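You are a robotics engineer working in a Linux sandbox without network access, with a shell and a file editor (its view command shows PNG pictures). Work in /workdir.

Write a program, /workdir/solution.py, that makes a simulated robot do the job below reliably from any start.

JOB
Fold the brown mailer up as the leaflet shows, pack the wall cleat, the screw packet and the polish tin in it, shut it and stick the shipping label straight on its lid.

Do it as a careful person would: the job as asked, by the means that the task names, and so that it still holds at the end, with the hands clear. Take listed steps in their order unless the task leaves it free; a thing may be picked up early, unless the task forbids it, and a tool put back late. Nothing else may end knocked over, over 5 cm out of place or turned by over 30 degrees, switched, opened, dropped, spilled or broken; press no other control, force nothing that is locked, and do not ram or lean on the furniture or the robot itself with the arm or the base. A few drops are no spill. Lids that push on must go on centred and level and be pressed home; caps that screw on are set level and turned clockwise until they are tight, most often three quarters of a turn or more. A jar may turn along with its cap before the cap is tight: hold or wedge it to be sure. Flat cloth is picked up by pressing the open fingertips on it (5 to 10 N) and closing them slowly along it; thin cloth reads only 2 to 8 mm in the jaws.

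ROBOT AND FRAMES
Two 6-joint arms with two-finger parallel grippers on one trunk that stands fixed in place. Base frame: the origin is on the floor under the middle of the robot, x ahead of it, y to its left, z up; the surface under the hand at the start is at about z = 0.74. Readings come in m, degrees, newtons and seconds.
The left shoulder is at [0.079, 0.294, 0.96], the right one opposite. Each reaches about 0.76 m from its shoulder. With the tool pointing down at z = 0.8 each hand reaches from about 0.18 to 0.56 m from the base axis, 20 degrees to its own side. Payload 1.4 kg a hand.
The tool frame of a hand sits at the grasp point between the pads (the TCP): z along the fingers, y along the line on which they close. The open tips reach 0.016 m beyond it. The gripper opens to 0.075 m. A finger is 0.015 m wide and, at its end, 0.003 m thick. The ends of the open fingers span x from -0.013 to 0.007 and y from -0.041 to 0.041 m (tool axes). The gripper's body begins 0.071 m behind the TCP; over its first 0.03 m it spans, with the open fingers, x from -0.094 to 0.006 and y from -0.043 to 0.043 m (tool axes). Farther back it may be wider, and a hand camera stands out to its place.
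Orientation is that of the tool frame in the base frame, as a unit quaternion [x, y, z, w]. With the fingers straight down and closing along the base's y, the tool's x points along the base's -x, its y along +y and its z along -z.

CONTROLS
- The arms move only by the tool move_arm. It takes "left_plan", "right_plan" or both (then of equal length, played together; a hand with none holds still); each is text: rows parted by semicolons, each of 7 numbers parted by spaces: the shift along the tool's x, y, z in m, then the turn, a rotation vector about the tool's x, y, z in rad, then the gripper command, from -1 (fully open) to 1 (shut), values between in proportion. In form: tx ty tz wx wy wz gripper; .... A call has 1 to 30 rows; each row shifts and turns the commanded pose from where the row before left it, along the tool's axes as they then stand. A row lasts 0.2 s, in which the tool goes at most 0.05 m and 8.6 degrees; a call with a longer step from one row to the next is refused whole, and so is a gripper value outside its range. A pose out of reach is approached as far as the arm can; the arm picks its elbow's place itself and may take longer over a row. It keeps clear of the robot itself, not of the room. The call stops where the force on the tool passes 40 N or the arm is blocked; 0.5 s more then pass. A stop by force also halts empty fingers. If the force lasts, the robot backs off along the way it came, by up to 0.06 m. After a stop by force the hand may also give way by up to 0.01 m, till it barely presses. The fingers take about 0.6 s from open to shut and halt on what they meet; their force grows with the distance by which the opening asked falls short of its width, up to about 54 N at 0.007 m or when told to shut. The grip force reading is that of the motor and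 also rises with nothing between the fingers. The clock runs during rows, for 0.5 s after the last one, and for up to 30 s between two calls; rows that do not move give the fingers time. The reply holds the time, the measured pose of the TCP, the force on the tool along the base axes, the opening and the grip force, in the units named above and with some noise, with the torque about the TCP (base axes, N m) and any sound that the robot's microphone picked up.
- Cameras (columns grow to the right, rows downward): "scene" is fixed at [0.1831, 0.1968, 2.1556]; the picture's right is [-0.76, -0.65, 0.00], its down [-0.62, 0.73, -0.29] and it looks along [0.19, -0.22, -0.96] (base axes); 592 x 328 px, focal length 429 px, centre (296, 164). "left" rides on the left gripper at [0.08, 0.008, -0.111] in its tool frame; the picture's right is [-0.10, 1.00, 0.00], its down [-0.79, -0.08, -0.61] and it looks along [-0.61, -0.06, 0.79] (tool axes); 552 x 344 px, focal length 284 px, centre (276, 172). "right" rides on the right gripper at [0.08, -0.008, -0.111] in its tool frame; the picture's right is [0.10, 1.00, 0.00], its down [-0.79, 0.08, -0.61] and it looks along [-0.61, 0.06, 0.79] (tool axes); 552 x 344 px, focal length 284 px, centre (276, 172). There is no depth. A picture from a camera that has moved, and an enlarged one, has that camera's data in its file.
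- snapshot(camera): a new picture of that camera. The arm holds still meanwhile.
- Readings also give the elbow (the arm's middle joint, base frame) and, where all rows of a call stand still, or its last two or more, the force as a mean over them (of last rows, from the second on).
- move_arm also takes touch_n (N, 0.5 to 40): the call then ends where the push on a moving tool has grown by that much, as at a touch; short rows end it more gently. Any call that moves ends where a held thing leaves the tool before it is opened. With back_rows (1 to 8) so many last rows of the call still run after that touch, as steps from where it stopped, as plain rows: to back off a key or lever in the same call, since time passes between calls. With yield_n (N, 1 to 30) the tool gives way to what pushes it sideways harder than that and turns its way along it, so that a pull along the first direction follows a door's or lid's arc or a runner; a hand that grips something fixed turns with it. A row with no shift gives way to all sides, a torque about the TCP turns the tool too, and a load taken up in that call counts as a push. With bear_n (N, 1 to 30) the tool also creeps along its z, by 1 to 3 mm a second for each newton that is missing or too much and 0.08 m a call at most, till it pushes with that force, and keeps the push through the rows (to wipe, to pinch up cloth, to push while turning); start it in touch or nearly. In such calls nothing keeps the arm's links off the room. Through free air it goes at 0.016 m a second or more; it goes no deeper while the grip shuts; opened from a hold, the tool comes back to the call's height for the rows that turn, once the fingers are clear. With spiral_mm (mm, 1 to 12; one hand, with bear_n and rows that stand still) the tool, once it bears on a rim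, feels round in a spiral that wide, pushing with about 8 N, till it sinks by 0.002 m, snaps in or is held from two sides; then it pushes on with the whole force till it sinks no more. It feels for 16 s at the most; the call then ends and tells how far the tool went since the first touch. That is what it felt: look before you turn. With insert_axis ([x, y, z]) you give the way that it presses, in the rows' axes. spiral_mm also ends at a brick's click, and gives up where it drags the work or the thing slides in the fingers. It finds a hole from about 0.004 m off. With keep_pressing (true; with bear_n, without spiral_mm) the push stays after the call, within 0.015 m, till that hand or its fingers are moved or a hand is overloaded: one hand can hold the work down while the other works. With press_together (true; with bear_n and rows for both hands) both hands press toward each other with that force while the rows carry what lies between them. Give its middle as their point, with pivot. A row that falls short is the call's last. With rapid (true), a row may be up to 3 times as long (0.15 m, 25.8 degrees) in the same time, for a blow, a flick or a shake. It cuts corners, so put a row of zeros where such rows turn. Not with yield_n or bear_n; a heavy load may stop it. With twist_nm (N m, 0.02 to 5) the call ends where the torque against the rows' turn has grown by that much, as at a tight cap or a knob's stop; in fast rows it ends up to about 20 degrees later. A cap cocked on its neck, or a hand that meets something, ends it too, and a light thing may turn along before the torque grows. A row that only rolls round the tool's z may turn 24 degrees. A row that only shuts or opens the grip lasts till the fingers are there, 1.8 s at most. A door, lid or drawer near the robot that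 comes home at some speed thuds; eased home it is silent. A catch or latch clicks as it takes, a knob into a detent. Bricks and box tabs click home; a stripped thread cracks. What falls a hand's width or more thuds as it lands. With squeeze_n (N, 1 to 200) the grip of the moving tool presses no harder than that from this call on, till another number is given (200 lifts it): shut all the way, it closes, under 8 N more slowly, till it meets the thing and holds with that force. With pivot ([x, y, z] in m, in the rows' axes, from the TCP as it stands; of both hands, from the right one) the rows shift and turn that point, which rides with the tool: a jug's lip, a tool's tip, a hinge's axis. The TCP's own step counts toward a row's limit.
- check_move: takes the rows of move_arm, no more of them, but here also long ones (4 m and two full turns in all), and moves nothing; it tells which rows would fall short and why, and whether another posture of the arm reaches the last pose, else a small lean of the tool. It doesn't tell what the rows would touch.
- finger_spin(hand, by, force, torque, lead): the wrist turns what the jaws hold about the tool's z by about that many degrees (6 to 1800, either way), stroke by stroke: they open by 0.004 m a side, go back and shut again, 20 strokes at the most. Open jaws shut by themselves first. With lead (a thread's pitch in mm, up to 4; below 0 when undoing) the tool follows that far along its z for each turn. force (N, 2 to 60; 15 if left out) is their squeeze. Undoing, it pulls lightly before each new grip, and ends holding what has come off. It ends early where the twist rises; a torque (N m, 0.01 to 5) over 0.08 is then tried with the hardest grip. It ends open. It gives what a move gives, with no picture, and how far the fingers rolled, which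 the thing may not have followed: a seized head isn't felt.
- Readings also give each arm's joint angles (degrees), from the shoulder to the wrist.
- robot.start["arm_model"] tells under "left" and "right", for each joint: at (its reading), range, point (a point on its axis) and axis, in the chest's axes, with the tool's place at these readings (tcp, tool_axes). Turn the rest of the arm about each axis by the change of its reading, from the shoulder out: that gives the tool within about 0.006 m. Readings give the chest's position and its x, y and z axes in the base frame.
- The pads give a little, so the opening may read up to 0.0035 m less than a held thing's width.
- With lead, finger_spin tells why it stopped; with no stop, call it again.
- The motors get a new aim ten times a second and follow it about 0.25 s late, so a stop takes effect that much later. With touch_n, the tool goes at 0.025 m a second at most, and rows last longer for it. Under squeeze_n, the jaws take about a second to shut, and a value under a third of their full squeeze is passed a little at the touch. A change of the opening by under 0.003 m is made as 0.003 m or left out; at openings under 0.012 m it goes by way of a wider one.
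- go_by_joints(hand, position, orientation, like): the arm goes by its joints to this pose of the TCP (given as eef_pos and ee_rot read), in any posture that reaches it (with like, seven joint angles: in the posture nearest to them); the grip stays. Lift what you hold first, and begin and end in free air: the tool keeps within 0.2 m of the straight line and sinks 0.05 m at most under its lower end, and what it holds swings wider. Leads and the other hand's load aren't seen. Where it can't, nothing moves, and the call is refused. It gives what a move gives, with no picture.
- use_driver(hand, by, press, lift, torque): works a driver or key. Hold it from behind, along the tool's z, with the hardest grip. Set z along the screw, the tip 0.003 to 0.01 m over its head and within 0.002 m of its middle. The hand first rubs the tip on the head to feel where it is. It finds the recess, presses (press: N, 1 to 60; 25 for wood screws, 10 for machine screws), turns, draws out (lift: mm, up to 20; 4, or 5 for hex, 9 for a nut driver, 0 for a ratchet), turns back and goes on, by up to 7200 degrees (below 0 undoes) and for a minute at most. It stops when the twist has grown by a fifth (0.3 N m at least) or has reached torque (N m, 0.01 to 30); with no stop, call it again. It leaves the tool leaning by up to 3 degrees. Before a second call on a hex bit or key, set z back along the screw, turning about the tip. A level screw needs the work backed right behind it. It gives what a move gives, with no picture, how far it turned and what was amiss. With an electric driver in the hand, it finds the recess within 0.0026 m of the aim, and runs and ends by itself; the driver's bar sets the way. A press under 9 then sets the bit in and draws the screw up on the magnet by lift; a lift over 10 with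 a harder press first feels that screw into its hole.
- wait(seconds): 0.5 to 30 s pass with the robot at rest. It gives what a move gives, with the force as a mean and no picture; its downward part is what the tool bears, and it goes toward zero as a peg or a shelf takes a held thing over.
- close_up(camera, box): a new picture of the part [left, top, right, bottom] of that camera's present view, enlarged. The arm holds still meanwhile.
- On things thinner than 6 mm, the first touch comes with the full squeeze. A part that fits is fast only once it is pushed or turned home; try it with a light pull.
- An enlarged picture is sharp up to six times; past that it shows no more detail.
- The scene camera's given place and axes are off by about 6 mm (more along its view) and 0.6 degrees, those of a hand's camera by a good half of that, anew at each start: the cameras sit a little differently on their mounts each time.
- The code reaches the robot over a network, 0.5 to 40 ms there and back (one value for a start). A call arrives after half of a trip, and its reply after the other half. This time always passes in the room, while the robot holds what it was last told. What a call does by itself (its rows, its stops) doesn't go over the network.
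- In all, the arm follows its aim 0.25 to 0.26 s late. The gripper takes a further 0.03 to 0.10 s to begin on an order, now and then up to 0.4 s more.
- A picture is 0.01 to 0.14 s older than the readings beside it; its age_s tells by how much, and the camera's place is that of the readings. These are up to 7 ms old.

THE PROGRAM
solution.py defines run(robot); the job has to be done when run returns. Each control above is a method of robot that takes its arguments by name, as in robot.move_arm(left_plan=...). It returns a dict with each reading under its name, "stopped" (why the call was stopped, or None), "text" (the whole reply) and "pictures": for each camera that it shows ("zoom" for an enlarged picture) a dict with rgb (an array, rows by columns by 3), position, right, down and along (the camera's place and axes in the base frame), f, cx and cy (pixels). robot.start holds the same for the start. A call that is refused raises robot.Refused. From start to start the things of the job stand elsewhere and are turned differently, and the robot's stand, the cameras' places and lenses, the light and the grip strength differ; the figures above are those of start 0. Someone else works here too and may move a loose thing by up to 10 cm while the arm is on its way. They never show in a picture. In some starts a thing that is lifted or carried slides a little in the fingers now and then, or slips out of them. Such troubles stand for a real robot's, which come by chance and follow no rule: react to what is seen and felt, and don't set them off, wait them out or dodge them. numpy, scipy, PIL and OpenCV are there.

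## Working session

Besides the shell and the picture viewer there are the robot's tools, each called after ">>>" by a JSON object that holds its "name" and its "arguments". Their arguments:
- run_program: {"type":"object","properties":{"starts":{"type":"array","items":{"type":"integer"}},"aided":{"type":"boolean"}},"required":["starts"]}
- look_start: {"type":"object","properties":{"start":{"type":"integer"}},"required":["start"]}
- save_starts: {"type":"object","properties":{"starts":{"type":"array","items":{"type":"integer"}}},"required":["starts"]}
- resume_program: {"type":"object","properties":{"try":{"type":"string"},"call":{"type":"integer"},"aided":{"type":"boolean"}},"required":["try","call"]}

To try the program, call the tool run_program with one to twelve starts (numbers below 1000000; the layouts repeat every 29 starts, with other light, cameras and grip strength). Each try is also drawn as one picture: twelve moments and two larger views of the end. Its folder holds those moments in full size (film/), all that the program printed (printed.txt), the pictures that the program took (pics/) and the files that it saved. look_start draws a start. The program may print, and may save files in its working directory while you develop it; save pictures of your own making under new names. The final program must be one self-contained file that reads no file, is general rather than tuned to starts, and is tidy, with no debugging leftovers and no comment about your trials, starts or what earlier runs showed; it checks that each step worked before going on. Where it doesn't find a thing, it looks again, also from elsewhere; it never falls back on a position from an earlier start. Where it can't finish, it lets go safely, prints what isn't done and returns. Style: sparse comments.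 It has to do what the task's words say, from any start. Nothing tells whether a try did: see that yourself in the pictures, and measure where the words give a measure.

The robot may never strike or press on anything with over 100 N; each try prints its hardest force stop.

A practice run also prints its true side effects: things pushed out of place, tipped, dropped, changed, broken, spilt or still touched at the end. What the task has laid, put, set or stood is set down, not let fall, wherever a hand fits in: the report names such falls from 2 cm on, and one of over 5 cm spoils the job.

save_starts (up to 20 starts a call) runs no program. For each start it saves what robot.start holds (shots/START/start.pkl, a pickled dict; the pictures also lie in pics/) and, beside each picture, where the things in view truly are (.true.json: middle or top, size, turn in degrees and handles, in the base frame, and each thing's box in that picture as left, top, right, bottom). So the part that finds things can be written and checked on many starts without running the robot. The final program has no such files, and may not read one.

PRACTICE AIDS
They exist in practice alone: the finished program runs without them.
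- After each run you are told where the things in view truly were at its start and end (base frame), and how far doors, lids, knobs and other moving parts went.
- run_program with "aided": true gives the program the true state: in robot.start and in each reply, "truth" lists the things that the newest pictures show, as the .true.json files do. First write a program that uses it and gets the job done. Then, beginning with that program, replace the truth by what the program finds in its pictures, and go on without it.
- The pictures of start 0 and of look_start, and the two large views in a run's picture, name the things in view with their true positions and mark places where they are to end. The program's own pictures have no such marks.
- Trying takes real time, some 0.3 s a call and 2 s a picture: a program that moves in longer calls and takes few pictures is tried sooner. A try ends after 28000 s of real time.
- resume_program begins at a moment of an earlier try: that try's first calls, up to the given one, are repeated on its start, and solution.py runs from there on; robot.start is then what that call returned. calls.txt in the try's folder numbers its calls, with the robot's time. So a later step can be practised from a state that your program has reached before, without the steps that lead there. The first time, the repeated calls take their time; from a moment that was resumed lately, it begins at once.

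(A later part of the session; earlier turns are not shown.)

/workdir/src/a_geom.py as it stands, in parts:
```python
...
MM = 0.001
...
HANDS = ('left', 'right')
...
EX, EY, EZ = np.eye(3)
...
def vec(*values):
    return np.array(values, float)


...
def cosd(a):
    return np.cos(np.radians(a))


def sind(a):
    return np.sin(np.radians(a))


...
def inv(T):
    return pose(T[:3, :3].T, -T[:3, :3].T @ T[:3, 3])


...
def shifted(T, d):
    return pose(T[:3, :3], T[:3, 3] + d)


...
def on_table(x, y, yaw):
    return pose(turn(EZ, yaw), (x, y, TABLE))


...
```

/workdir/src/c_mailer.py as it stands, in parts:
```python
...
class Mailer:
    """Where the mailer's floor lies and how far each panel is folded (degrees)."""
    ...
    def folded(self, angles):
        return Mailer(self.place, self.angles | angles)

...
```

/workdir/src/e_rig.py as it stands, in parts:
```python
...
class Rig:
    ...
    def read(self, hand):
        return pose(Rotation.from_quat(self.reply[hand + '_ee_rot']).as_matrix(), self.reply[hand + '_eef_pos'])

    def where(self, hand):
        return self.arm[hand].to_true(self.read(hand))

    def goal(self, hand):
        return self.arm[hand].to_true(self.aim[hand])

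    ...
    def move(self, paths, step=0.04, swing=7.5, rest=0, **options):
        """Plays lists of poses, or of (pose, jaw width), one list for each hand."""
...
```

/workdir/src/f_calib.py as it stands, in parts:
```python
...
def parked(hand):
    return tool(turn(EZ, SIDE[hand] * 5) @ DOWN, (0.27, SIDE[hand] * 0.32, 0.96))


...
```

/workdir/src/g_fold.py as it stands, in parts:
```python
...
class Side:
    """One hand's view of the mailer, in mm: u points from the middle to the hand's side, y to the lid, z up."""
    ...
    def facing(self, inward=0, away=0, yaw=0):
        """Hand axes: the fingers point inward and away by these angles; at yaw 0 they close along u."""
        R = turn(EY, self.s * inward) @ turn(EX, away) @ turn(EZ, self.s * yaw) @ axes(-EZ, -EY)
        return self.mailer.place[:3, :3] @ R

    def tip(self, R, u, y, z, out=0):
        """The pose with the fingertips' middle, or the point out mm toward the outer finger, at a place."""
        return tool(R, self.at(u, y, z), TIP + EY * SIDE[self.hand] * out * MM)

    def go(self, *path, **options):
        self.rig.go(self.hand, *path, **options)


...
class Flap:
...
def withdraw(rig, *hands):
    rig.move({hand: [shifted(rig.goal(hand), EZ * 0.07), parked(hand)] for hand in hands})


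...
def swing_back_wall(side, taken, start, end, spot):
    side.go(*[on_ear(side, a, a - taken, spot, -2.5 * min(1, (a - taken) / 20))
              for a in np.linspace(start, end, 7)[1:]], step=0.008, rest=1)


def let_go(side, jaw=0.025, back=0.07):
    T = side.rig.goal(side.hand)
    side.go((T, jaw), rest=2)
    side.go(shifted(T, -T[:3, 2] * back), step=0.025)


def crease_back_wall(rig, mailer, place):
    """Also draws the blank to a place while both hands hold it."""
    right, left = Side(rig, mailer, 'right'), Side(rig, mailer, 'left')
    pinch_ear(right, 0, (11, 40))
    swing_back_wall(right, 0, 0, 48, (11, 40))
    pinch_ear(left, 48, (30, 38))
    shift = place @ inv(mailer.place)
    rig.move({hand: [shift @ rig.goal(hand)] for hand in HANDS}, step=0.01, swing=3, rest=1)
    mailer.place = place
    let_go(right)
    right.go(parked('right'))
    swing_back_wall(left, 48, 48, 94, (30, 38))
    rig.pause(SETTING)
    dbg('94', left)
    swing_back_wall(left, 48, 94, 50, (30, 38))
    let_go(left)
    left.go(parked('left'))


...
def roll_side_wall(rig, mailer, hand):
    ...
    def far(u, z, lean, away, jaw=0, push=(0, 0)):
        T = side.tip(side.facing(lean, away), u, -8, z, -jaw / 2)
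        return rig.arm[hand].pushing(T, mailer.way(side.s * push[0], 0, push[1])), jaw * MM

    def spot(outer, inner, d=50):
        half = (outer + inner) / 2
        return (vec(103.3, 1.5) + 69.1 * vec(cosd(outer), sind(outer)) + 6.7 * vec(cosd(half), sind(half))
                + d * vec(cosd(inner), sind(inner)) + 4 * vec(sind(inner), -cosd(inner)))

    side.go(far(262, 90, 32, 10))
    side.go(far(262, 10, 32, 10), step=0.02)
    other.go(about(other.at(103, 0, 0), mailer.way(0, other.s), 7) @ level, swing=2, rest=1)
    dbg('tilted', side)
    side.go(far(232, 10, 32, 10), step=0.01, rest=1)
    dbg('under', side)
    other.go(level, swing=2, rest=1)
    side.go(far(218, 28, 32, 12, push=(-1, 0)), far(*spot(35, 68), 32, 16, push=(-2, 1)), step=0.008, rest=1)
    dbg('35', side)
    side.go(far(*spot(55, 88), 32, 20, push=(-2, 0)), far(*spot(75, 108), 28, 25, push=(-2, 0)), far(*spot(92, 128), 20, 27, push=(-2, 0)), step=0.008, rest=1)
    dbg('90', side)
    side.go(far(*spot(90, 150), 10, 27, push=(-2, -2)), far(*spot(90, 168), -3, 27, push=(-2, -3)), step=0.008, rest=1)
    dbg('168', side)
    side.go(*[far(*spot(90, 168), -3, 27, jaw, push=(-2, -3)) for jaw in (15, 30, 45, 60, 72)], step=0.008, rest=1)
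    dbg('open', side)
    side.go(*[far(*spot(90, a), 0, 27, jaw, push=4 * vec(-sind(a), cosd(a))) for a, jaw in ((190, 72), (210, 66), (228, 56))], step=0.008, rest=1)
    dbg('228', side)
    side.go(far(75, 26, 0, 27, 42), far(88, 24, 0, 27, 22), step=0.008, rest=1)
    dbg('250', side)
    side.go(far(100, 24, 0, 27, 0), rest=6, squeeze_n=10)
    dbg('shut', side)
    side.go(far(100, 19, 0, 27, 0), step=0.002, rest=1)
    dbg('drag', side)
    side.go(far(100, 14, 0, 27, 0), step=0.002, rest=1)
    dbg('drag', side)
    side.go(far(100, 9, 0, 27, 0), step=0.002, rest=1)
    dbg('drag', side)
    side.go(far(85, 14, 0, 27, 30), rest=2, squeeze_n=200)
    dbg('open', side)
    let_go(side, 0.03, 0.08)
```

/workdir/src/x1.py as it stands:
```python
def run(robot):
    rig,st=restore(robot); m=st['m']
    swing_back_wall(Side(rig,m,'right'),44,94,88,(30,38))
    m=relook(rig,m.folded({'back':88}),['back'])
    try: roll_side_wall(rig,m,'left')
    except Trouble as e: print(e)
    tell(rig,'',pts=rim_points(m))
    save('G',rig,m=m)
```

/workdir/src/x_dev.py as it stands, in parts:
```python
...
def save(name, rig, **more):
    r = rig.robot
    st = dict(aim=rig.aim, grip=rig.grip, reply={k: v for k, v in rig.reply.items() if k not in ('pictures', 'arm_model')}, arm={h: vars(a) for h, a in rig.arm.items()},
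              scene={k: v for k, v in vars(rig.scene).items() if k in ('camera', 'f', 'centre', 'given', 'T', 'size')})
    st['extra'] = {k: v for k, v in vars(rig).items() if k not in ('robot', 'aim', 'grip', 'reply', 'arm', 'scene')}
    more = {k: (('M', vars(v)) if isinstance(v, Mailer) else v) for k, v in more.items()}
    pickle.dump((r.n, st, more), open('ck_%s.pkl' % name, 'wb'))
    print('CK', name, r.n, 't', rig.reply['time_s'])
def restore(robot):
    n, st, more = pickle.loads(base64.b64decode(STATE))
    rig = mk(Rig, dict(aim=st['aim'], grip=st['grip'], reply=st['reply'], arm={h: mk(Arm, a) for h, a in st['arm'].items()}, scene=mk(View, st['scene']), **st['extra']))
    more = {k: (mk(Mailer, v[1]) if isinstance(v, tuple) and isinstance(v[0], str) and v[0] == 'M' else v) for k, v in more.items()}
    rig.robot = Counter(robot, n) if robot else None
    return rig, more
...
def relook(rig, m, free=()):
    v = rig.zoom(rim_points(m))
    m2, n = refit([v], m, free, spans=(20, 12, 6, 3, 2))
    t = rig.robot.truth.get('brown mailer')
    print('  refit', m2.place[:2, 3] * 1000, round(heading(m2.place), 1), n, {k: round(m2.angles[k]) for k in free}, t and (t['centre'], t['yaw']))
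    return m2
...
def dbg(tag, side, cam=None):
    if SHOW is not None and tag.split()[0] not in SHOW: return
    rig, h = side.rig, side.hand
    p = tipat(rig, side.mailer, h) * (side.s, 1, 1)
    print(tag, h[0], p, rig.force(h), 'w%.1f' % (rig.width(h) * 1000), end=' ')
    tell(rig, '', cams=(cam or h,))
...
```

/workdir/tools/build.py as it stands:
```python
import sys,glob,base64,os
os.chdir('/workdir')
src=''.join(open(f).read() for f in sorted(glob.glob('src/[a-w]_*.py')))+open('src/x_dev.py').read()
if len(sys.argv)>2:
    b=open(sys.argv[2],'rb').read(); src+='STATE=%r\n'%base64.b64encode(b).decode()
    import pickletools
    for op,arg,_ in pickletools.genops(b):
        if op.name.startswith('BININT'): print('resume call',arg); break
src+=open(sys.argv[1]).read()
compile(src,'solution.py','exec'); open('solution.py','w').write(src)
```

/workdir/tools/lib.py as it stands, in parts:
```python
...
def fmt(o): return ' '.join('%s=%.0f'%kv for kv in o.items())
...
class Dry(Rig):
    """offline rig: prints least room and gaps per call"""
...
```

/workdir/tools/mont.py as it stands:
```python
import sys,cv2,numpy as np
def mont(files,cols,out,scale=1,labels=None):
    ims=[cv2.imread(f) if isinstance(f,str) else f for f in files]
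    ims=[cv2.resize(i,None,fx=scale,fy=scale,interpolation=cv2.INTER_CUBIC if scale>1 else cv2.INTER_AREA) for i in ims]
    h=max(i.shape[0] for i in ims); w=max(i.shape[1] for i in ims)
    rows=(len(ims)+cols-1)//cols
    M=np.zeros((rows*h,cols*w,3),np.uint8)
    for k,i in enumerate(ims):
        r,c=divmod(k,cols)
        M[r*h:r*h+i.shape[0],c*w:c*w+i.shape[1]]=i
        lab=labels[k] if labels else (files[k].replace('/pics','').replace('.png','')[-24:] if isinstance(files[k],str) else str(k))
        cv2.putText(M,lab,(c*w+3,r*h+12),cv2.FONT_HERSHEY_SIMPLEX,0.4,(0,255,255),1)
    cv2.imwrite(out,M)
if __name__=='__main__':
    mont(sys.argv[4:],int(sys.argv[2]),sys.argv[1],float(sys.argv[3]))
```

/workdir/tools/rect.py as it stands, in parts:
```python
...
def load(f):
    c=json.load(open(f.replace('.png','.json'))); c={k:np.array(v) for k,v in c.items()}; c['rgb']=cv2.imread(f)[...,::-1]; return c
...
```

>>> {"name": "resume_program", "arguments": {"try": "039_start16", "call": 142, "aided": true}}

```text
start 16: the program ran to its end; ended at 285 s after 34 calls; force stops 0; side effects: kit mailer right back ear is still touched; kit mailer left inner is still touched; picture: runs/043_start16/film.png
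truly, at the start (base frame, m): brown mailer middle [0.359, -0.008, 0.741], turned -86.0 degrees; wall cleat middle [0.361, 0.336, 0.748], turned 73.0 degrees; brown mailer inside top [0.363, -0.008, 0.743], turned -86.0 degrees; screw packet middle [0.631, 0.23, 0.748], turned -30.0 degrees; polish tin middle [0.496, 0.379, 0.748], turned -11.0 degrees; shipping label middle [0.49, -0.328, 0.815], turned -81.0 degrees; brown mailer left inner wall middle [0.345, 0.204, 0.741], turned to 0.0 degrees (shut 90.0, open 0.0); brown mailer left wall top middle [0.347, 0.167, 0.741], turned to 0.0 degrees (shut 90.0, open 0.0); brown mailer left outer wall middle [0.35, 0.129, 0.741], turned to 0.0 degrees (shut 90.0, open 0.0); brown mailer left front ear middle [0.252, 0.114, 0.741], turned to -0.0 degrees (shut 90.0, open 0.0); brown mailer left back ear middle [0.449, 0.128, 0.741], turned to 0.0 degrees (shut 90.0, open 0.0); brown mailer right inner wall middle [0.373, -0.221, 0.741], turned to 0.0 degrees (shut 90.0, open 0.0); label feeder middle [0.522, -0.323, 0.777], turned -81.0 degrees; brown mailer left lid wing middle [0.55, 0.123, 0.741], turned to 0.0 degrees (shut 90.0, open 0.0); brown mailer front wall middle [0.26, -0.015, 0.741], turned to 0.0 degrees (shut 90.0, open 0.0); brown mailer right wall top middle [0.371, -0.184, 0.741], turned to 0.0 degrees (shut 90.0, open 0.0)
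truly, at the end (base frame, m): brown mailer middle [0.38, -0.015, 0.743], turned -83.0 degrees; wall cleat middle [0.361, 0.336, 0.748], turned 73.0 degrees; screw packet middle [0.631, 0.23, 0.748], turned -30.0 degrees; polish tin middle [0.496, 0.379, 0.748], turned -11.0 degrees; shipping label middle [0.49, -0.328, 0.815], turned -81.0 degrees; brown mailer right back ear middle [0.429, -0.108, 0.776], turned to 94.6 degrees (shut 90.0, open 0.0); brown mailer left inner wall middle [0.37, 0.072, 0.818], turned to 50.8 degrees (shut 90.0, open 0.0); brown mailer left wall top middle [0.366, 0.108, 0.813], turned to 54.6 degrees (shut 90.0, open 0.0); brown mailer right front ear middle [0.353, -0.12, 0.777], turned to 89.8 degrees (shut 90.0, open 0.0); brown mailer left front ear middle [0.33, 0.08, 0.78], turned to 88.7 degrees (shut 90.0, open 0.0); brown mailer right outer wall middle [0.396, -0.152, 0.741], turned to 1.0 degrees (shut 90.0, open 0.0); brown mailer left outer wall middle [0.367, 0.099, 0.778], turned to 70.1 degrees (shut 90.0, open 0.0); brown mailer right wall top middle [0.4, -0.19, 0.742], turned to 0.0 degrees (shut 90.0, open 0.0); brown mailer right lid wing middle [0.466, -0.126, 0.875], turned to 0.1 degrees (shut 90.0, open 0.0); brown mailer back wall middle [0.447, -0.008, 0.778], turned to 86.6 degrees (shut 90.0, open 0.0); brown mailer left lid wing middle [0.44, 0.108, 0.879], turned to 0.1 degrees (shut 90.0, open 0.0)
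truly, parts that move: brown mailer left inner wall turns from 90 (shut) to 0 (open) degrees: 0 at the start, 0 to 85.2 on the way, 50.8 at the end; brown mailer left wall top turns from 90 (shut) to 0 (open) degrees: 0 at the start, 0 to 89.9 on the way, 54.6 at the end; brown mailer left outer wall turns from 90 (shut) to 0 (open) degrees: 0 at the start, 0 to 90.4 on the way, 70.1 at the end; brown mailer left front ear turns from 90 (shut) to 0 (open) degrees: -0 at the start, -0 to 90.1 on the way, 88.7 at the end; brown mailer left back ear turns from 90 (shut) to 0 (open) degrees: 0 at the start, 0 to 90.1 on the way, 89.2 at the end; brown mailer right inner wall turns from 90 (shut) to 0 (open) degrees: 0 at the start, 0 to 0 on the way, -0 at the end; brown mailer left lid wing turns from 90 (shut) to 0 (open) degrees: 0 at the start, 0 to 0.1 on the way, 0.1 at the end; brown mailer front wall turns from 90 (shut) to 0 (open) degrees: 0 at the start, 0 to 86.6 on the way, 85.1 at the end
  refit [387.5  -4. ] -86.2 387 {'back': 88} ([0.388, -0.011, 0.741], -87.0)
tilted l [264.3  -7.3   8.6] [-0.2 -0.3  1.9] w0.0 [148]  ([0.39, -0.013, 0.752], -89.0, 6) back=87 front=85 Rback ear=89 Rfront ear=90 Router=6
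under l [235.3 -10.6   6.8] [ 1.2  2.9 -2. ] w0.0 [150]  ([0.391, -0.016, 0.751], -89.0, 6) back=87 Rback ear=90 Rfront ear=90 Router=6
35 l [183.6  -7.1  91.9] [ 0.   1.4 -4. ] w0.0 [153]  ([0.389, -0.018, 0.742], -88.0, 0) back=87 Lfront ear=90 Linner=8 Louter=42 Ltop=9 Rback ear=91 Rfront ear=90
90 l [ 67.9  -7.3 121.5] [-2.9  4.6  0.7] w0.0 [155]  ([0.386, -0.019, 0.741], -87.0, 0) Lfront ear=90 Linner=13 Louter=90 Ltop=19 Rback ear=93 Rfront ear=90
168 l [41.7 -7.2 90.4] [-3.1  4.7  2.3] w0.0 [157]  ([0.386, -0.02, 0.741], -87.0, 0) Lback ear=90 Lfront ear=90 Linner=13 Louter=90 Ltop=62 Rback ear=93 Rfront ear=90
open l [79.8 -8.7 89.7] [ 2.3 -4.7  1.3] w72.4 [159]  ([0.386, -0.019, 0.741], -86.0, 0) Lback ear=90 Lfront ear=90 Linner=10 Louter=83 Ltop=76 Rback ear=93 Rfront ear=90
228 l [ 92.2 -11.2  35.9] [-0.5  0.1  2.9] w55.8 [161]  ([0.386, -0.015, 0.741], -87.0, 0) Lback ear=89 Lfront ear=89 Linner=71 Louter=87 Ltop=74 Rback ear=92 Rfront ear=90
250 l [95.9 -8.1 25.9] [-2.6 -0.7  6.4] w22.5 [163]  ([0.389, -0.011, 0.741], -89.0, 0) front=87 Lback ear=90 Lfront ear=90 Linner=75 Louter=89 Ltop=90 Rback ear=89 Rfront ear=90
shut l [96.1 -8.  25.8] [-0.9 -1.2 10.2] w21.2 [165]  ([0.389, -0.011, 0.741], -89.0, 0) front=85 Lback ear=90 Lfront ear=90 Linner=79 Louter=89 Ltop=87 Rback ear=89 Rfront ear=90
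drag l [96.3 -7.4 23.6] [-4.1 -0.9 14.9] w21.6 [167]  ([0.389, -0.011, 0.741], -89.0, 0) front=85 Lback ear=90 Lfront ear=90 Linner=79 Louter=89 Ltop=87 Rback ear=89 Rfront ear=90
drag l [95.6 -6.9 20.3] [-5.2  1.5 20.1] w22.0 [169]  ([0.389, -0.011, 0.741], -89.0, 0) front=85 Lback ear=90 Lfront ear=90 Linner=80 Louter=89 Ltop=86 Rback ear=89 Rfront ear=90
drag l [95.3 -4.6 13.6] [-4.2 -0.7 15.9] w22.0 [171]  ([0.389, -0.012, 0.741], -89.0, 0) Lback ear=90 Lfront ear=90 Linner=85 Louter=89 Ltop=83 Rback ear=89 Rfront ear=90
open l [96.2 -5.1 12.1] [ 0.  -1.  -1.8] w29.9 [173]  ([0.389, -0.012, 0.741], -89.0, 0) Lback ear=90 Lfront ear=90 Linner=83 Louter=89 Ltop=84 Rback ear=89 Rfront ear=90
[176]  ([0.38, -0.015, 0.743], -83.0, 1) Lback ear=89 Lfront ear=89 Linner=51 Louter=70 Ltop=55 Rback ear=95 Rfront ear=90 Router=1
CK G 176 t 284.5
```

```bash
cd /workdir; python3 - <<'E'
p='/workdir/src/g_fold.py'; s=open(p).read()
s=s.replace("""    side.go(far(100, 24, 0, 27, 0), rest=6, squeeze_n=10)
    dbg('shut', side)
    side.go(far(100, 19, 0, 27, 0), step=0.002, rest=1)
""","""    save('pre', rig, m=mailer)
    side.go(far(100, 22, 0, 27, 0), rest=5)
    dbg('shut', side)
    side.go(far(100, 22, 0, 27, 0), rest=3, squeeze_n=12)
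    dbg('eased', side)
    side.go(far(100, 18, 0, 27, 0), step=0.002, rest=1)
""")
open(p,'w').write(s)
E
sed -i "s/    rig,st=restore(robot); m=st\['m'\]/    global SHOW\n    rig,st=restore(robot); m=st['m']; SHOW=('168','228','250','shut','eased','drag','open')/" src/x1.py
python3 tools/build.py src/x1.py runs/039_start16/ck_up.pkl
```

```text
resume call 142
```

>>> {"name": "resume_program", "arguments": {"try": "039_start16", "call": 142, "aided": true}}

```text
start 16: the program ran to its end; ended at 286 s after 32 calls; force stops 0; side effects: kit mailer right back ear is still touched; picture: runs/044_start16/film.png
truly, at the start (base frame, m): brown mailer middle [0.359, -0.008, 0.741], turned -86.0 degrees; wall cleat middle [0.361, 0.336, 0.748], turned 73.0 degrees; brown mailer inside top [0.363, -0.008, 0.743], turned -86.0 degrees; screw packet middle [0.631, 0.23, 0.748], turned -30.0 degrees; polish tin middle [0.496, 0.379, 0.748], turned -11.0 degrees; shipping label middle [0.49, -0.328, 0.815], turned -81.0 degrees; brown mailer left inner wall middle [0.345, 0.204, 0.741], turned to 0.0 degrees (shut 90.0, open 0.0); brown mailer left wall top middle [0.347, 0.167, 0.741], turned to 0.0 degrees (shut 90.0, open 0.0); brown mailer left outer wall middle [0.35, 0.129, 0.741], turned to 0.0 degrees (shut 90.0, open 0.0); brown mailer left front ear middle [0.252, 0.114, 0.741], turned to -0.0 degrees (shut 90.0, open 0.0); brown mailer left back ear middle [0.449, 0.128, 0.741], turned to 0.0 degrees (shut 90.0, open 0.0); brown mailer right inner wall middle [0.373, -0.221, 0.741], turned to 0.0 degrees (shut 90.0, open 0.0); label feeder middle [0.522, -0.323, 0.777], turned -81.0 degrees; brown mailer left lid wing middle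 [0.55, 0.123, 0.741], turned to 0.0 degrees (shut 90.0, open 0.0); brown mailer front wall middle [0.26, -0.015, 0.741], turned to 0.0 degrees (shut 90.0, open 0.0); brown mailer right wall top middle [0.371, -0.184, 0.741], turned to 0.0 degrees (shut 90.0, open 0.0)
truly, at the end (base frame, m): brown mailer middle [0.389, -0.014, 0.741], turned -89.0 degrees; wall cleat middle [0.361, 0.336, 0.748], turned 73.0 degrees; screw packet middle [0.631, 0.23, 0.748], turned -30.0 degrees; polish tin middle [0.496, 0.379, 0.748], turned -11.0 degrees; shipping label middle [0.49, -0.328, 0.815], turned -81.0 degrees; brown mailer right back ear middle [0.429, -0.113, 0.776], turned to 90.2 degrees (shut 90.0, open 0.0); brown mailer right front ear middle [0.354, -0.115, 0.776], turned to 89.8 degrees (shut 90.0, open 0.0); brown mailer left wall top middle [0.387, 0.086, 0.811], turned to 79.6 degrees (shut 90.0, open 0.0); brown mailer right outer wall middle [0.392, -0.152, 0.742], turned to 0.0 degrees (shut 90.0, open 0.0); brown mailer left front ear middle [0.35, 0.085, 0.776], turned to 89.6 degrees (shut 90.0, open 0.0); brown mailer left inner wall middle [0.387, 0.082, 0.778], turned to 99.7 degrees (shut 90.0, open 0.0); brown mailer left outer wall middle [0.387, 0.089, 0.776], turned to 89.7 degrees (shut 90.0, open 0.0); brown mailer right wall top middle [0.393, -0.19, 0.742], turned to 0.0 degrees (shut 90.0, open 0.0); brown mailer right lid wing middle [0.465, -0.131, 0.875], turned to 0.1 degrees (shut 90.0, open 0.0); brown mailer back wall middle [0.457, -0.013, 0.776], turned to 86.6 degrees (shut 90.0, open 0.0); brown mailer front wall middle [0.322, -0.016, 0.776], turned to 87.7 degrees (shut 90.0, open 0.0)
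truly, parts that move: brown mailer left inner wall turns from 90 (shut) to 0 (open) degrees: 0 at the start, 0 to 112 on the way, 99.7 at the end; brown mailer left wall top turns from 90 (shut) to 0 (open) degrees: 0 at the start, 0 to 86.6 on the way, 79.6 at the end; brown mailer left outer wall turns from 90 (shut) to 0 (open) degrees: 0 at the start, -0.2 to 90.4 on the way, 89.7 at the end; brown mailer left front ear turns from 90 (shut) to 0 (open) degrees: -0 at the start, -0 to 90.1 on the way, 89.6 at the end; brown mailer left back ear turns from 90 (shut) to 0 (open) degrees: 0 at the start, 0 to 90.1 on the way, 89.6 at the end; brown mailer right inner wall turns from 90 (shut) to 0 (open) degrees: 0 at the start, 0 to 0 on the way, 0 at the end; brown mailer left lid wing turns from 90 (shut) to 0 (open) degrees: 0 at the start, 0 to 0.1 on the way, 0.1 at the end; brown mailer front wall turns from 90 (shut) to 0 (open) degrees: 0 at the start, 0 to 87.7 on the way, 87.7 at the end
  refit [387.4  -4.2] -86.4 396 {'back': 88} ([0.388, -0.011, 0.741], -88.0)
168 l [41.6 -7.1 91.1] [-1.9  3.8  1.9] w0.0 [153]  ([0.384, -0.02, 0.741], -86.0, 0) Lback ear=90 Lfront ear=90 Linner=13 Louter=90 Ltop=62 Rback ear=94 Rfront ear=90
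open l [79.4 -9.3 89.7] [ 2.8 -3.7  0.9] w72.4 [155]  ([0.384, -0.02, 0.741], -85.0, 0) Lback ear=90 Lfront ear=90 Linner=10 Louter=81 Ltop=78 Rback ear=94 Rfront ear=90
228 l [ 90.5 -10.4  36.3] [ 0.1 -1.8  2.1] w56.0 [157]  ([0.385, -0.017, 0.741], -87.0, 0) Lback ear=89 Lfront ear=89 Linner=77 Louter=87 Ltop=66 Rback ear=92 Rfront ear=90
250 l [95.7 -7.  25.3] [ 0.8 -2.   2.7] w22.1 [159]  ([0.388, -0.012, 0.741], -89.0, 0) front=88 Lback ear=90 Lfront ear=90 Linner=80 Louter=89 Ltop=87 Rback ear=90 Rfront ear=90
CK pre 159 t 274.7
shut l [98.8 -7.  24.2] [-1.5 -1.4  7.8] w8.5 [161]  ([0.389, -0.014, 0.742], -89.0, 0) Lback ear=90 Lfront ear=90 Linner=112 Louter=90 Ltop=68 Rback ear=90 Rfront ear=90
eased l [98.7 -6.8 24.2] [-3.1 -0.5  8.7] w8.8 [163]  ([0.389, -0.014, 0.742], -89.0, 0) Lback ear=90 Lfront ear=90 Linner=112 Louter=90 Ltop=68 Rback ear=90 Rfront ear=90
drag l [98.7 -6.9 22.3] [-7.7  3.6 17.5] w9.2 [165]  ([0.389, -0.014, 0.742], -89.0, 0) Lback ear=90 Lfront ear=90 Linner=105 Louter=90 Ltop=75 Rback ear=90 Rfront ear=90
  [166] heard: click, click
drag l [98.7 -5.4 16.8] [-3.1  1.8 13.5] w9.4 [167]  ([0.389, -0.014, 0.741], -89.0, 0) Lback ear=90 Lfront ear=90 Linner=100 Louter=90 Ltop=80 Rback ear=90 Rfront ear=90
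drag l [98.6 -4.6 12.8] [-3.8  1.2 14. ] w9.4 [169]  ([0.389, -0.014, 0.741], -89.0, 0) Lback ear=90 Lfront ear=90 Linner=100 Louter=90 Ltop=80 Rback ear=90 Rfront ear=90
open l [100.   -6.1  11. ] [ 2.  -1.6 -2.3] w30.2 [171]  ([0.389, -0.014, 0.741], -89.0, 0) Lback ear=90 Lfront ear=90 Linner=100 Louter=90 Ltop=80 Rback ear=90 Rfront ear=90
[174]  ([0.389, -0.014, 0.741], -89.0, 0) Lback ear=90 Lfront ear=90 Linner=100 Louter=90 Ltop=80 Rback ear=90 Rfront ear=90
CK G 174 t 285.6
```

```bash
cd /workdir; python3 - <<'E'
import pickle
L=pickle.load(open('runs/044_start16/log.pkl','rb'))
for n,a,r,o in L:
    if n==166: print({k:v for k,v in r.items() if k!='text'}); print(r['text'])
E
python3 - <<'E'
p='/workdir/src/g_fold.py'; s=open(p).read()
a=s.index("    save('pre', rig")
s=s[:a]+"""    side.go(far(100, 23, 0, 27, 0), rest=5)
    dbg('shut', side)
    side.go(far(100, 23, 0, 27, 0), rest=1, squeeze_n=12)
    side.go(far(100, 12, 0, 27, 0), step=0.002, rest=1)
    dbg('drag', side)
    side.go(shifted(rig.where(hand), EZ * MM), rest=2, squeeze_n=200)
    dbg('hold', side)
"""
open(p,'w').write(s)
E
cat > /tmp/d.py <<'E'
exec(open('/workdir/tools/lib.py').read())
m=Mailer(on_table(0.385,0,-90),{'back':87,'front':87,'left back ear':90,'right back ear':90,'left front ear':90,'right front ear':90,'left outer':90,'left top':80,'left inner':100})
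r=Dry(m,skip=('floor','right inner','right top','right outer','left inner','left top','left outer','left front ear','left back ear')); s=Side(r,m,'left'); r.aim['left']=s.tip(s.facing(0,27),100,-8,16); r.grip['left']=0.75
roll_side_wall(r,m,'right')
print(fmt(r.worst))
E
python3 /tmp/d.py
```

```text
{'stopped': None, 'time_s': 280.6, 'left_eef_pos': [0.3697, 0.079, 0.7758], 'left_ee_rot': [-0.015, 0.966, -0.002, 0.26], 'left_contact_force': [-3.1, 1.8, 13.5], 'left_ft_torque': [0.05, 0.04, -0.09], 'left_grip_width': 0.0094, 'left_finger_force': 10.9, 'left_joint angles': [39.8, 27.6, 0.0, 123.2, 5.3, 108.9, 37.5], 'left_elbow': [0.1692, 0.2089, 1.194], 'right_eef_pos': [0.409, -0.1154, 0.7808], 'right_ee_rot': [-0.025, 0.93, -0.004, 0.368], 'right_contact_force': [-0.3, -1.3, 2.1], 'right_ft_torque': [0.0, -0.03, -0.02], 'right_grip_width': 0.002, 'right_finger_force': 58.6, 'right_joint angles': [34.7, 26.0, 0.0, 132.9, -16.7, 112.5, 23.9], 'right_elbow': [0.171, -0.223, 1.197], "left joints allow a turn about the tool's z of": [160.0, -80.0], 'chest position': [-0.0003, 0.0001, 0.9599], 'chest axes': [[1.0, 0.0, 0.0002], [0.0, 1.0, 0.0], [-0.0002, 0.0, 1.0]], 'heard': 'click, click'}
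time_s: 280.6
left_eef_pos: [0.3697, 0.079, 0.7758]
left_ee_rot: [-0.015, 0.966, -0.002, 0.26]
left_contact_force: [-3.1, 1.8, 13.5]
left_ft_torque: [0.05, 0.04, -0.09]
left_grip_width: 0.0094
left_finger_force: 10.9
left_joint angles: [39.8, 27.6, 0.0, 123.2, 5.3, 108.9, 37.5]
left_elbow: [0.1692, 0.2089, 1.194]
right_eef_pos: [0.409, -0.1154, 0.7808]
right_ee_rot: [-0.025, 0.93, -0.004, 0.368]
right_contact_force: [-0.3, -1.3, 2.1]
right_ft_torque: [0.0, -0.03, -0.02]
right_grip_width: 0.002
right_finger_force: 58.6
right_joint angles: [34.7, 26.0, 0.0, 132.9, -16.7, 112.5, 23.9]
right_elbow: [0.171, -0.223, 1.197]
left joints allow a turn about the tool's z of: [160.0, -80.0]
chest position: [-0.0003, 0.0001, 0.9599]
chest axes: [[1.0, 0.0, 0.0002], [0.0, 1.0, 0.0], [-0.0002, 0.0, 1.0]]
heard: click, click
  11 r:right front ear=8
  12 r:right front ear=-1
  13 r:right front ear=-1
  14 r:right front ear=-1
  15 r:right front ear=-1
r:room=21 r:table=38 r:body=61 r:right wing=32 arms=42 l:room=46 l:table=49 l:body=66 l:front=23 r:tuck=32 r:lid=32 r:right front ear=-1 r:front=24
```

```bash
cd /workdir; cat > src/x1.py <<'E'
def run(robot):
    global SHOW
    rig,st=restore(robot); m=st['m']; SHOW=('shut','hold')
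    r,l=Side(rig,m,'right'),Side(rig,m,'left')
    swing_back_wall(r,44,94,88,(30,38))
    m=relook(rig,m.folded({'back':88}),['back'])
    roll_side_wall(rig,m,'left')
    let_go(r); r.go(parked('right'))
    m=relook(rig,m.folded({'left outer':90,'left top':80,'left inner':100}),['back','front'])
    save('G',rig,m=m)
    SHOW=None
    roll_side_wall(rig,m,'right')
    let_go(l); let_go(r); withdraw(rig,*HANDS)
    m=relook(rig,m.folded({'right outer':90,'right top':80,'right inner':100}),['back','front','lid'])
    save('H',rig,m=m)
E
python3 tools/build.py src/x1.py runs/039_start16/ck_up.pkl
```

```text
resume call 142
```

>>> {"name": "resume_program", "arguments": {"try": "039_start16", "call": 142, "aided": true}}

```text
start 16: the program crashed; ended at 290 s after 28 calls; force stops 1, the hardest at 48 N; side effects: kit mailer left side is still touched; kit mailer left inner is still touched; kit label is still touched; picture: runs/045_start16/film.png
truly, at the start (base frame, m): brown mailer middle [0.359, -0.008, 0.741], turned -86.0 degrees; wall cleat middle [0.361, 0.336, 0.748], turned 73.0 degrees; brown mailer inside top [0.363, -0.008, 0.743], turned -86.0 degrees; screw packet middle [0.631, 0.23, 0.748], turned -30.0 degrees; polish tin middle [0.496, 0.379, 0.748], turned -11.0 degrees; shipping label middle [0.49, -0.328, 0.815], turned -81.0 degrees; brown mailer left inner wall middle [0.345, 0.204, 0.741], turned to 0.0 degrees (shut 90.0, open 0.0); brown mailer left wall top middle [0.347, 0.167, 0.741], turned to 0.0 degrees (shut 90.0, open 0.0); brown mailer left outer wall middle [0.35, 0.129, 0.741], turned to 0.0 degrees (shut 90.0, open 0.0); brown mailer left front ear middle [0.252, 0.114, 0.741], turned to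 -0.0 degrees (shut 90.0, open 0.0); brown mailer left back ear middle [0.449, 0.128, 0.741], turned to 0.0 degrees (shut 90.0, open 0.0); brown mailer right inner wall middle [0.373, -0.221, 0.741], turned to 0.0 degrees (shut 90.0, open 0.0); label feeder middle [0.522, -0.323, 0.777], turned -81.0 degrees; brown mailer left lid wing middle [0.55, 0.123, 0.741], turned to 0.0 degrees (shut 90.0, open 0.0); brown mailer front wall middle [0.26, -0.015, 0.741], turned to 0.0 degrees (shut 90.0, open 0.0); brown mailer right wall top middle [0.371, -0.184, 0.741], turned to 0.0 degrees (shut 90.0, open 0.0)
truly, at the end (base frame, m): brown mailer middle [0.39, -0.012, 0.754], turned -88.0 degrees; wall cleat middle [0.361, 0.336, 0.748], turned 73.0 degrees; brown mailer inside top [0.394, -0.012, 0.755], turned -88.0 degrees; screw packet middle [0.631, 0.23, 0.748], turned -30.0 degrees; polish tin middle [0.496, 0.379, 0.748], turned -11.0 degrees; shipping label middle [0.49, -0.328, 0.815], turned -81.0 degrees; brown mailer left outer wall middle [0.387, 0.095, 0.776], turned to 89.7 degrees (shut 90.0, open 0.0); brown mailer left inner wall middle [0.387, 0.089, 0.778], turned to 100.3 degrees (shut 90.0, open 0.0); brown mailer left front ear middle [0.349, 0.09, 0.777], turned to 89.6 degrees (shut 90.0, open 0.0); brown mailer left wall top middle [0.387, 0.096, 0.811], turned to 80.1 degrees (shut 90.0, open 0.0); brown mailer right inner wall middle [0.396, -0.223, 0.78], turned to 0.0 degrees (shut 90.0, open 0.0); brown mailer right wall top middle [0.395, -0.186, 0.775], turned to 0.1 degrees (shut 90.0, open 0.0); brown mailer front wall middle [0.322, -0.01, 0.788], turned to 86.6 degrees (shut 90.0, open 0.0); brown mailer right outer wall middle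 [0.394, -0.149, 0.771], turned to 0.1 degrees (shut 90.0, open 0.0); brown mailer back wall middle [0.457, -0.006, 0.788], turned to 86.8 degrees (shut 90.0, open 0.0); brown mailer left lid wing middle [0.459, 0.123, 0.872], turned to 0.1 degrees (shut 90.0, open 0.0)
truly, parts that move: brown mailer left inner wall turns from 90 (shut) to 0 (open) degrees: 0 at the start, 0 to 111.6 on the way, 100.3 at the end; brown mailer left wall top turns from 90 (shut) to 0 (open) degrees: 0 at the start, 0 to 88.7 on the way, 80.1 at the end; brown mailer left outer wall turns from 90 (shut) to 0 (open) degrees: 0 at the start, 0 to 90.4 on the way, 89.7 at the end; brown mailer left front ear turns from 90 (shut) to 0 (open) degrees: -0 at the start, -0 to 90.1 on the way, 89.6 at the end; brown mailer left back ear turns from 90 (shut) to 0 (open) degrees: 0 at the start, 0 to 90.1 on the way, 89.6 at the end; brown mailer right inner wall turns from 90 (shut) to 0 (open) degrees: 0 at the start, 0 to 0 on the way, 0 at the end; brown mailer left lid wing turns from 90 (shut) to 0 (open) degrees: 0 at the start, 0 to 0.1 on the way, 0.1 at the end; brown mailer front wall turns from 90 (shut) to 0 (open) degrees: 0 at the start, 0 to 87.2 on the way, 86.6 at the end
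  refit [387.5  -4. ] -86.2 387 {'back': 88} ([0.388, -0.011, 0.741], -87.0)
shut l [99.4 -7.5 24.8] [-4.9  1.6  8.1] w8.5 [157]  ([0.389, -0.014, 0.742], -89.0, 0) Lback ear=90 Lfront ear=90 Linner=112 Louter=90 Ltop=68 Rback ear=90 Rfront ear=90
  [160] heard: click, click
hold l [99.1 -5.4 18.5] [-0.8 -1.7  5.8] w8.5 [161]  ([0.389, -0.014, 0.741], -89.0, 0) Lback ear=90 Lfront ear=90 Linner=100 Louter=90 Ltop=80 Rback ear=90 Rfront ear=90
  refit [388.2  -6.2] -87.3 387 {'back': 87, 'front': 87} ([0.389, -0.013, 0.742], -89.0)
CK G 165 t 284.8
tilted r [256.8 -13.8  25. ] [-9.4 -6.9 25.8] w0.0 [169]  ([0.389, -0.012, 0.754], -88.0, 7) back=87 front=87 Lback ear=90 Lfront ear=90 Linner=100 Louter=90 Ltop=80
Traceback (most recent call last):
  File "solution.py", line 989, in run
    roll_side_wall(rig,m,'right')
    ~~~~~~~~~~~~~~^^^^^^^^^^^^^^^
  File "solution.py", line 887, in roll_side_wall
    side.go(far(232, 10, 32, 10), step=0.01, rest=1)
    ~~~~~~~^^^^^^^^^^^^^^^^^^^^^^^^^^^^^^^^^^^^^^^^^
  File "solution.py", line 691, in go
    self.rig.go(self.hand, *path, **options)
    ~~~~~~~~~~~^^^^^^^^^^^^^^^^^^^^^^^^^^^^^
  File "solution.py", line 553, in go
    self.move({hand: list(path)}, **options)
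    ~~~~~~~~~^^^^^^^^^^^^^^^^^^^^^^^^^^^^^^^
  File "solution.py", line 531, in move
    self.play(tracks, **options)
    ~~~~~~~~~^^^^^^^^^^^^^^^^^^^
  File "solution.py", line 969, in _logged
    try: _play(self,tracks,**o)
         ~~~~~^^^^^^^^^^^^^^^^^
  File "solution.py", line 550, in play
    raise Trouble(self.reply['stopped'] or text[text.index('out of reach'):].split('\n')[0])
<run_path>.Trouble: stopped in row 4 (right hand): the force on the tool passed its limit at 48 N (the readings are from after the stop); the commanded pose is now the measured one
```

```bash
cd /workdir; python3 - <<'E'
p='/workdir/src/g_fold.py'; s=open(p).read()
s=s.replace("""    shift = place @ inv(mailer.place)
    rig.move({hand: [shift @ rig.goal(hand)] for hand in HANDS}, step=0.01, swing=3, rest=1)
    mailer.place = place
""","""    slide(rig, mailer, place, *HANDS)
""").replace("""def crease_back_wall(""","""def slide(rig, mailer, place, *hands):
    shift = place @ inv(mailer.place)
    rig.move({hand: [shift @ rig.goal(hand)] for hand in hands}, step=0.012, swing=3, rest=1)
    mailer.place = place


def crease_back_wall(""")
open(p,'w').write(s)
E
cat > src/x1.py <<'E'
def run(robot):
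    global SHOW
    rig,st=restore(robot); m=st['m']
    r,l=Side(rig,m,'right'),Side(rig,m,'left')
    slide(rig,m,on_table(0.38,0.11,-90),'left')
    m=relook(rig,m,['back','front'])
    roll_side_wall(rig,m,'right')
    r,l=Side(rig,m,'right'),Side(rig,m,'left')
    let_go(l); let_go(r); withdraw(rig,*HANDS)
    m=relook(rig,m.folded({'right outer':90,'right top':80,'right inner':100}),['back','front','lid'])
    save('H',rig,m=m)
E
python3 tools/build.py src/x1.py runs/045_start16/ck_G.pkl
```

```text
resume call 165
```

>>> {"name": "resume_program", "arguments": {"try": "045_start16", "call": 165, "aided": true}}

```text
start 16: the program crashed; ended at 309 s after 18 calls; force stops 1, the hardest at 49 N; side effects: kit mailer right inner is still touched; kit mailer left side is still touched; kit mailer left inner is still touched; picture: runs/046_start16/film.png
truly, at the start (base frame, m): brown mailer middle [0.359, -0.008, 0.741], turned -86.0 degrees; wall cleat middle [0.361, 0.336, 0.748], turned 73.0 degrees; brown mailer inside top [0.363, -0.008, 0.743], turned -86.0 degrees; screw packet middle [0.631, 0.23, 0.748], turned -30.0 degrees; polish tin middle [0.496, 0.379, 0.748], turned -11.0 degrees; shipping label middle [0.49, -0.328, 0.815], turned -81.0 degrees; brown mailer left inner wall middle [0.345, 0.204, 0.741], turned to 0.0 degrees (shut 90.0, open 0.0); brown mailer left wall top middle [0.347, 0.167, 0.741], turned to 0.0 degrees (shut 90.0, open 0.0); brown mailer left outer wall middle [0.35, 0.129, 0.741], turned to 0.0 degrees (shut 90.0, open 0.0); brown mailer left front ear middle [0.252, 0.114, 0.741], turned to -0.0 degrees (shut 90.0, open 0.0); brown mailer left back ear middle [0.449, 0.128, 0.741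], turned to 0.0 degrees (shut 90.0, open 0.0); brown mailer right inner wall middle [0.373, -0.221, 0.741], turned to 0.0 degrees (shut 90.0, open 0.0); label feeder middle [0.522, -0.323, 0.777], turned -81.0 degrees; brown mailer left lid wing middle [0.55, 0.123, 0.741], turned to 0.0 degrees (shut 90.0, open 0.0); brown mailer front wall middle [0.26, -0.015, 0.741], turned to 0.0 degrees (shut 90.0, open 0.0); brown mailer right wall top middle [0.371, -0.184, 0.741], turned to 0.0 degrees (shut 90.0, open 0.0)
truly, at the end (base frame, m): brown mailer middle [0.386, 0.107, 0.742], turned -91.0 degrees; wall cleat middle [0.361, 0.336, 0.748], turned 73.0 degrees; brown mailer inside top [0.39, 0.107, 0.743], turned -91.0 degrees; screw packet middle [0.631, 0.23, 0.748], turned -30.0 degrees; polish tin middle [0.496, 0.379, 0.748], turned -11.0 degrees; shipping label middle [0.49, -0.328, 0.815], turned -81.0 degrees; brown mailer left outer wall middle [0.387, 0.211, 0.776], turned to 89.8 degrees (shut 90.0, open 0.0); brown mailer left inner wall middle [0.387, 0.204, 0.778], turned to 100.3 degrees (shut 90.0, open 0.0); brown mailer left front ear middle [0.35, 0.208, 0.776], turned to 89.6 degrees (shut 90.0, open 0.0); brown mailer right inner wall middle [0.385, 0.029, 0.801], turned to 73.5 degrees (shut 90.0, open 0.0); brown mailer right wall top middle [0.385, -0.004, 0.812], turned to 49.3 degrees (shut 90.0, open 0.0); brown mailer right front ear middle [0.347, 0.009, 0.776], turned to 91.5 degrees (shut 90.0, open 0.0); brown mailer left wall top middle [0.387, 0.207, 0.811], turned to 80.1 degrees (shut 90.0, open 0.0); brown mailer right outer wall middle [0.385, -0.001, 0.776], turned to 81.2 degrees (shut 90.0, open 0.0); brown mailer left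 back ear middle [0.425, 0.207, 0.776], turned to 89.6 degrees (shut 90.0, open 0.0); brown mailer right back ear middle [0.422, 0.008, 0.776], turned to 91.5 degrees (shut 90.0, open 0.0)
truly, parts that move: brown mailer left inner wall turns from 90 (shut) to 0 (open) degrees: 0 at the start, 0 to 111.6 on the way, 100.3 at the end; brown mailer left wall top turns from 90 (shut) to 0 (open) degrees: 0 at the start, 0 to 88.7 on the way, 80.1 at the end; brown mailer left outer wall turns from 90 (shut) to 0 (open) degrees: 0 at the start, 0 to 90.4 on the way, 89.8 at the end; brown mailer left front ear turns from 90 (shut) to 0 (open) degrees: -0 at the start, -0 to 90.1 on the way, 89.6 at the end; brown mailer left back ear turns from 90 (shut) to 0 (open) degrees: 0 at the start, 0 to 90.1 on the way, 89.6 at the end; brown mailer right inner wall turns from 90 (shut) to 0 (open) degrees: 0 at the start, 0 to 73.5 on the way, 73.5 at the end; brown mailer left lid wing turns from 90 (shut) to 0 (open) degrees: 0 at the start, 0 to 0.1 on the way, 0.1 at the end; brown mailer front wall turns from 90 (shut) to 0 (open) degrees: 0 at the start, 0 to 87.2 on the way, 86.9 at the end
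05, 0.754], -90.0, 7) back=87 front=87 Lback ear=90 Lfront ear=90 Linner=100 Louter=90 Ltop=80
under r [231.8  -8.8  11.1] [-3.  -1.2  2. ] w0.0 [173]  ([0.386, 0.105, 0.754], -90.0, 7) back=87 front=87 Lback ear=90 Lfront ear=90 Linner=100 Louter=90 Ltop=80
35 r [182.4  -5.   93.7] [ 4.5  1.1 -2.4] w0.0 [176]  ([0.386, 0.107, 0.743], -91.0, 1) front=87 Lback ear=90 Lfront ear=90 Linner=100 Louter=90 Ltop=80 Rinner=8 Router=42 Rtop=8
90 r [ 68.8  -6.3 123.9] [-4.1 -6.2 -0.7] w0.0 [178]  ([0.386, 0.109, 0.742], -91.0, 0) Lback ear=90 Lfront ear=90 Linner=100 Louter=90 Ltop=80 Rfront ear=90 Rinner=13 Router=90 Rtop=19
168 r [41.2 -5.2 92.5] [-2.7 -5.   1.9] w0.0 [180]  ([0.386, 0.109, 0.741], -91.0, 0) front=87 Lback ear=90 Lfront ear=90 Linner=100 Louter=90 Ltop=80 Rfront ear=90 Rinner=13 Router=90 Rtop=62
open r [79.3 -8.5 89.3] [3.9 5.1 0.1] w72.2 [182]  ([0.386, 0.108, 0.741], -91.0, 0) Lback ear=90 Lfront ear=90 Linner=100 Louter=90 Ltop=80 Rback ear=90 Rfront ear=90 Rinner=10 Router=81 Rtop=80
Traceback (most recent call last):
  File "solution.py", line 988, in run
    roll_side_wall(rig,m,'right')
    ~~~~~~~~~~~~~~^^^^^^^^^^^^^^^
  File "solution.py", line 902, in roll_side_wall
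    side.go(*[far(*spot(90, a), 0, 27, jaw, push=4 * vec(-sind(a), cosd(a))) for a, jaw in ((190, 72), (210, 66), (228, 56))], step=0.008, rest=1)
    ~~~~~~~^^^^^^^^^^^^^^^^^^^^^^^^^^^^^^^^^^^^^^^^^^^^^^^^^^^^^^^^^^^^^^^^^^^^^^^^^^^^^^^^^^^^^^^^^^^^^^^^^^^^^^^^^^^^^^^^^^^^^^^^^^^^^^^^^^^^^^^
  File "solution.py", line 691, in go
    self.rig.go(self.hand, *path, **options)
    ~~~~~~~~~~~^^^^^^^^^^^^^^^^^^^^^^^^^^^^^
  File "solution.py", line 553, in go
    self.move({hand: list(path)}, **options)
    ~~~~~~~~~^^^^^^^^^^^^^^^^^^^^^^^^^^^^^^^
  File "solution.py", line 531, in move
    self.play(tracks, **options)
    ~~~~~~~~~^^^^^^^^^^^^^^^^^^^
  File "solution.py", line 973, in _logged
    try: _play(self,tracks,**o)
         ~~~~~^^^^^^^^^^^^^^^^^
  File "solution.py", line 550, in play
    raise Trouble(self.reply['stopped'] or text[text.index('out of reach'):].split('\n')[0])
<run_path>.Trouble: stopped in row 10 (right hand): the force on the tool passed its limit at 49 N (the readings are from after the stop); the commanded pose is now the measured one
```

```bash
cd /workdir; python3 - <<'E'
p='/workdir/src/g_fold.py'; s=open(p).read()
a=s.index("    side.go(far(218, 28"); b=s.index("    side.go(far(75, 26")
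s=s[:a]+"""
    def rolled(outer, inner, d, lean, away, jaw, force=2):
        return far(*spot(outer, inner, d), lean, away, jaw, force * vec(-sind(inner), min(cosd(inner), 0)))

    side.go(far(218, 28, 32, 12, push=(-1, 0)), rolled(35, 60, 48, 32, 16, 20), rolled(55, 80, 42, 32, 20, 40),
            rolled(75, 102, 38, 28, 25, 60), rolled(92, 125, 38, 22, 27, 72), step=0.008, rest=1)
    dbg('90', side)
    side.go(rolled(92, 150, 38, 16, 27, 72, 3), rolled(92, 170, 38, 13, 27, 72, 3), step=0.008, rest=1)
    dbg('168', side)
    side.go(rolled(90, 190, 38, 10, 27, 66, 4), rolled(90, 210, 42, 5, 27, 58, 4), rolled(90, 228, 50, 0, 27, 52, 4),
            step=0.008, rest=1)
    dbg('228', side)
"""+s[b:]
open(p,'w').write(s)
E
python3 /tmp/d.py; python3 tools/build.py src/x1.py runs/045_start16/ck_G.pkl
```

```text
  9 r:right front ear=8
  10 r:right front ear=-1
  11 r:right front ear=-1
  12 r:right front ear=-1
  13 r:right front ear=-1
r:room=21 r:table=38 r:body=60 r:right wing=32 arms=81 l:room=46 l:table=49 l:body=66 l:front=23 r:tuck=33 r:lid=33 r:right front ear=-1
resume call 165
```

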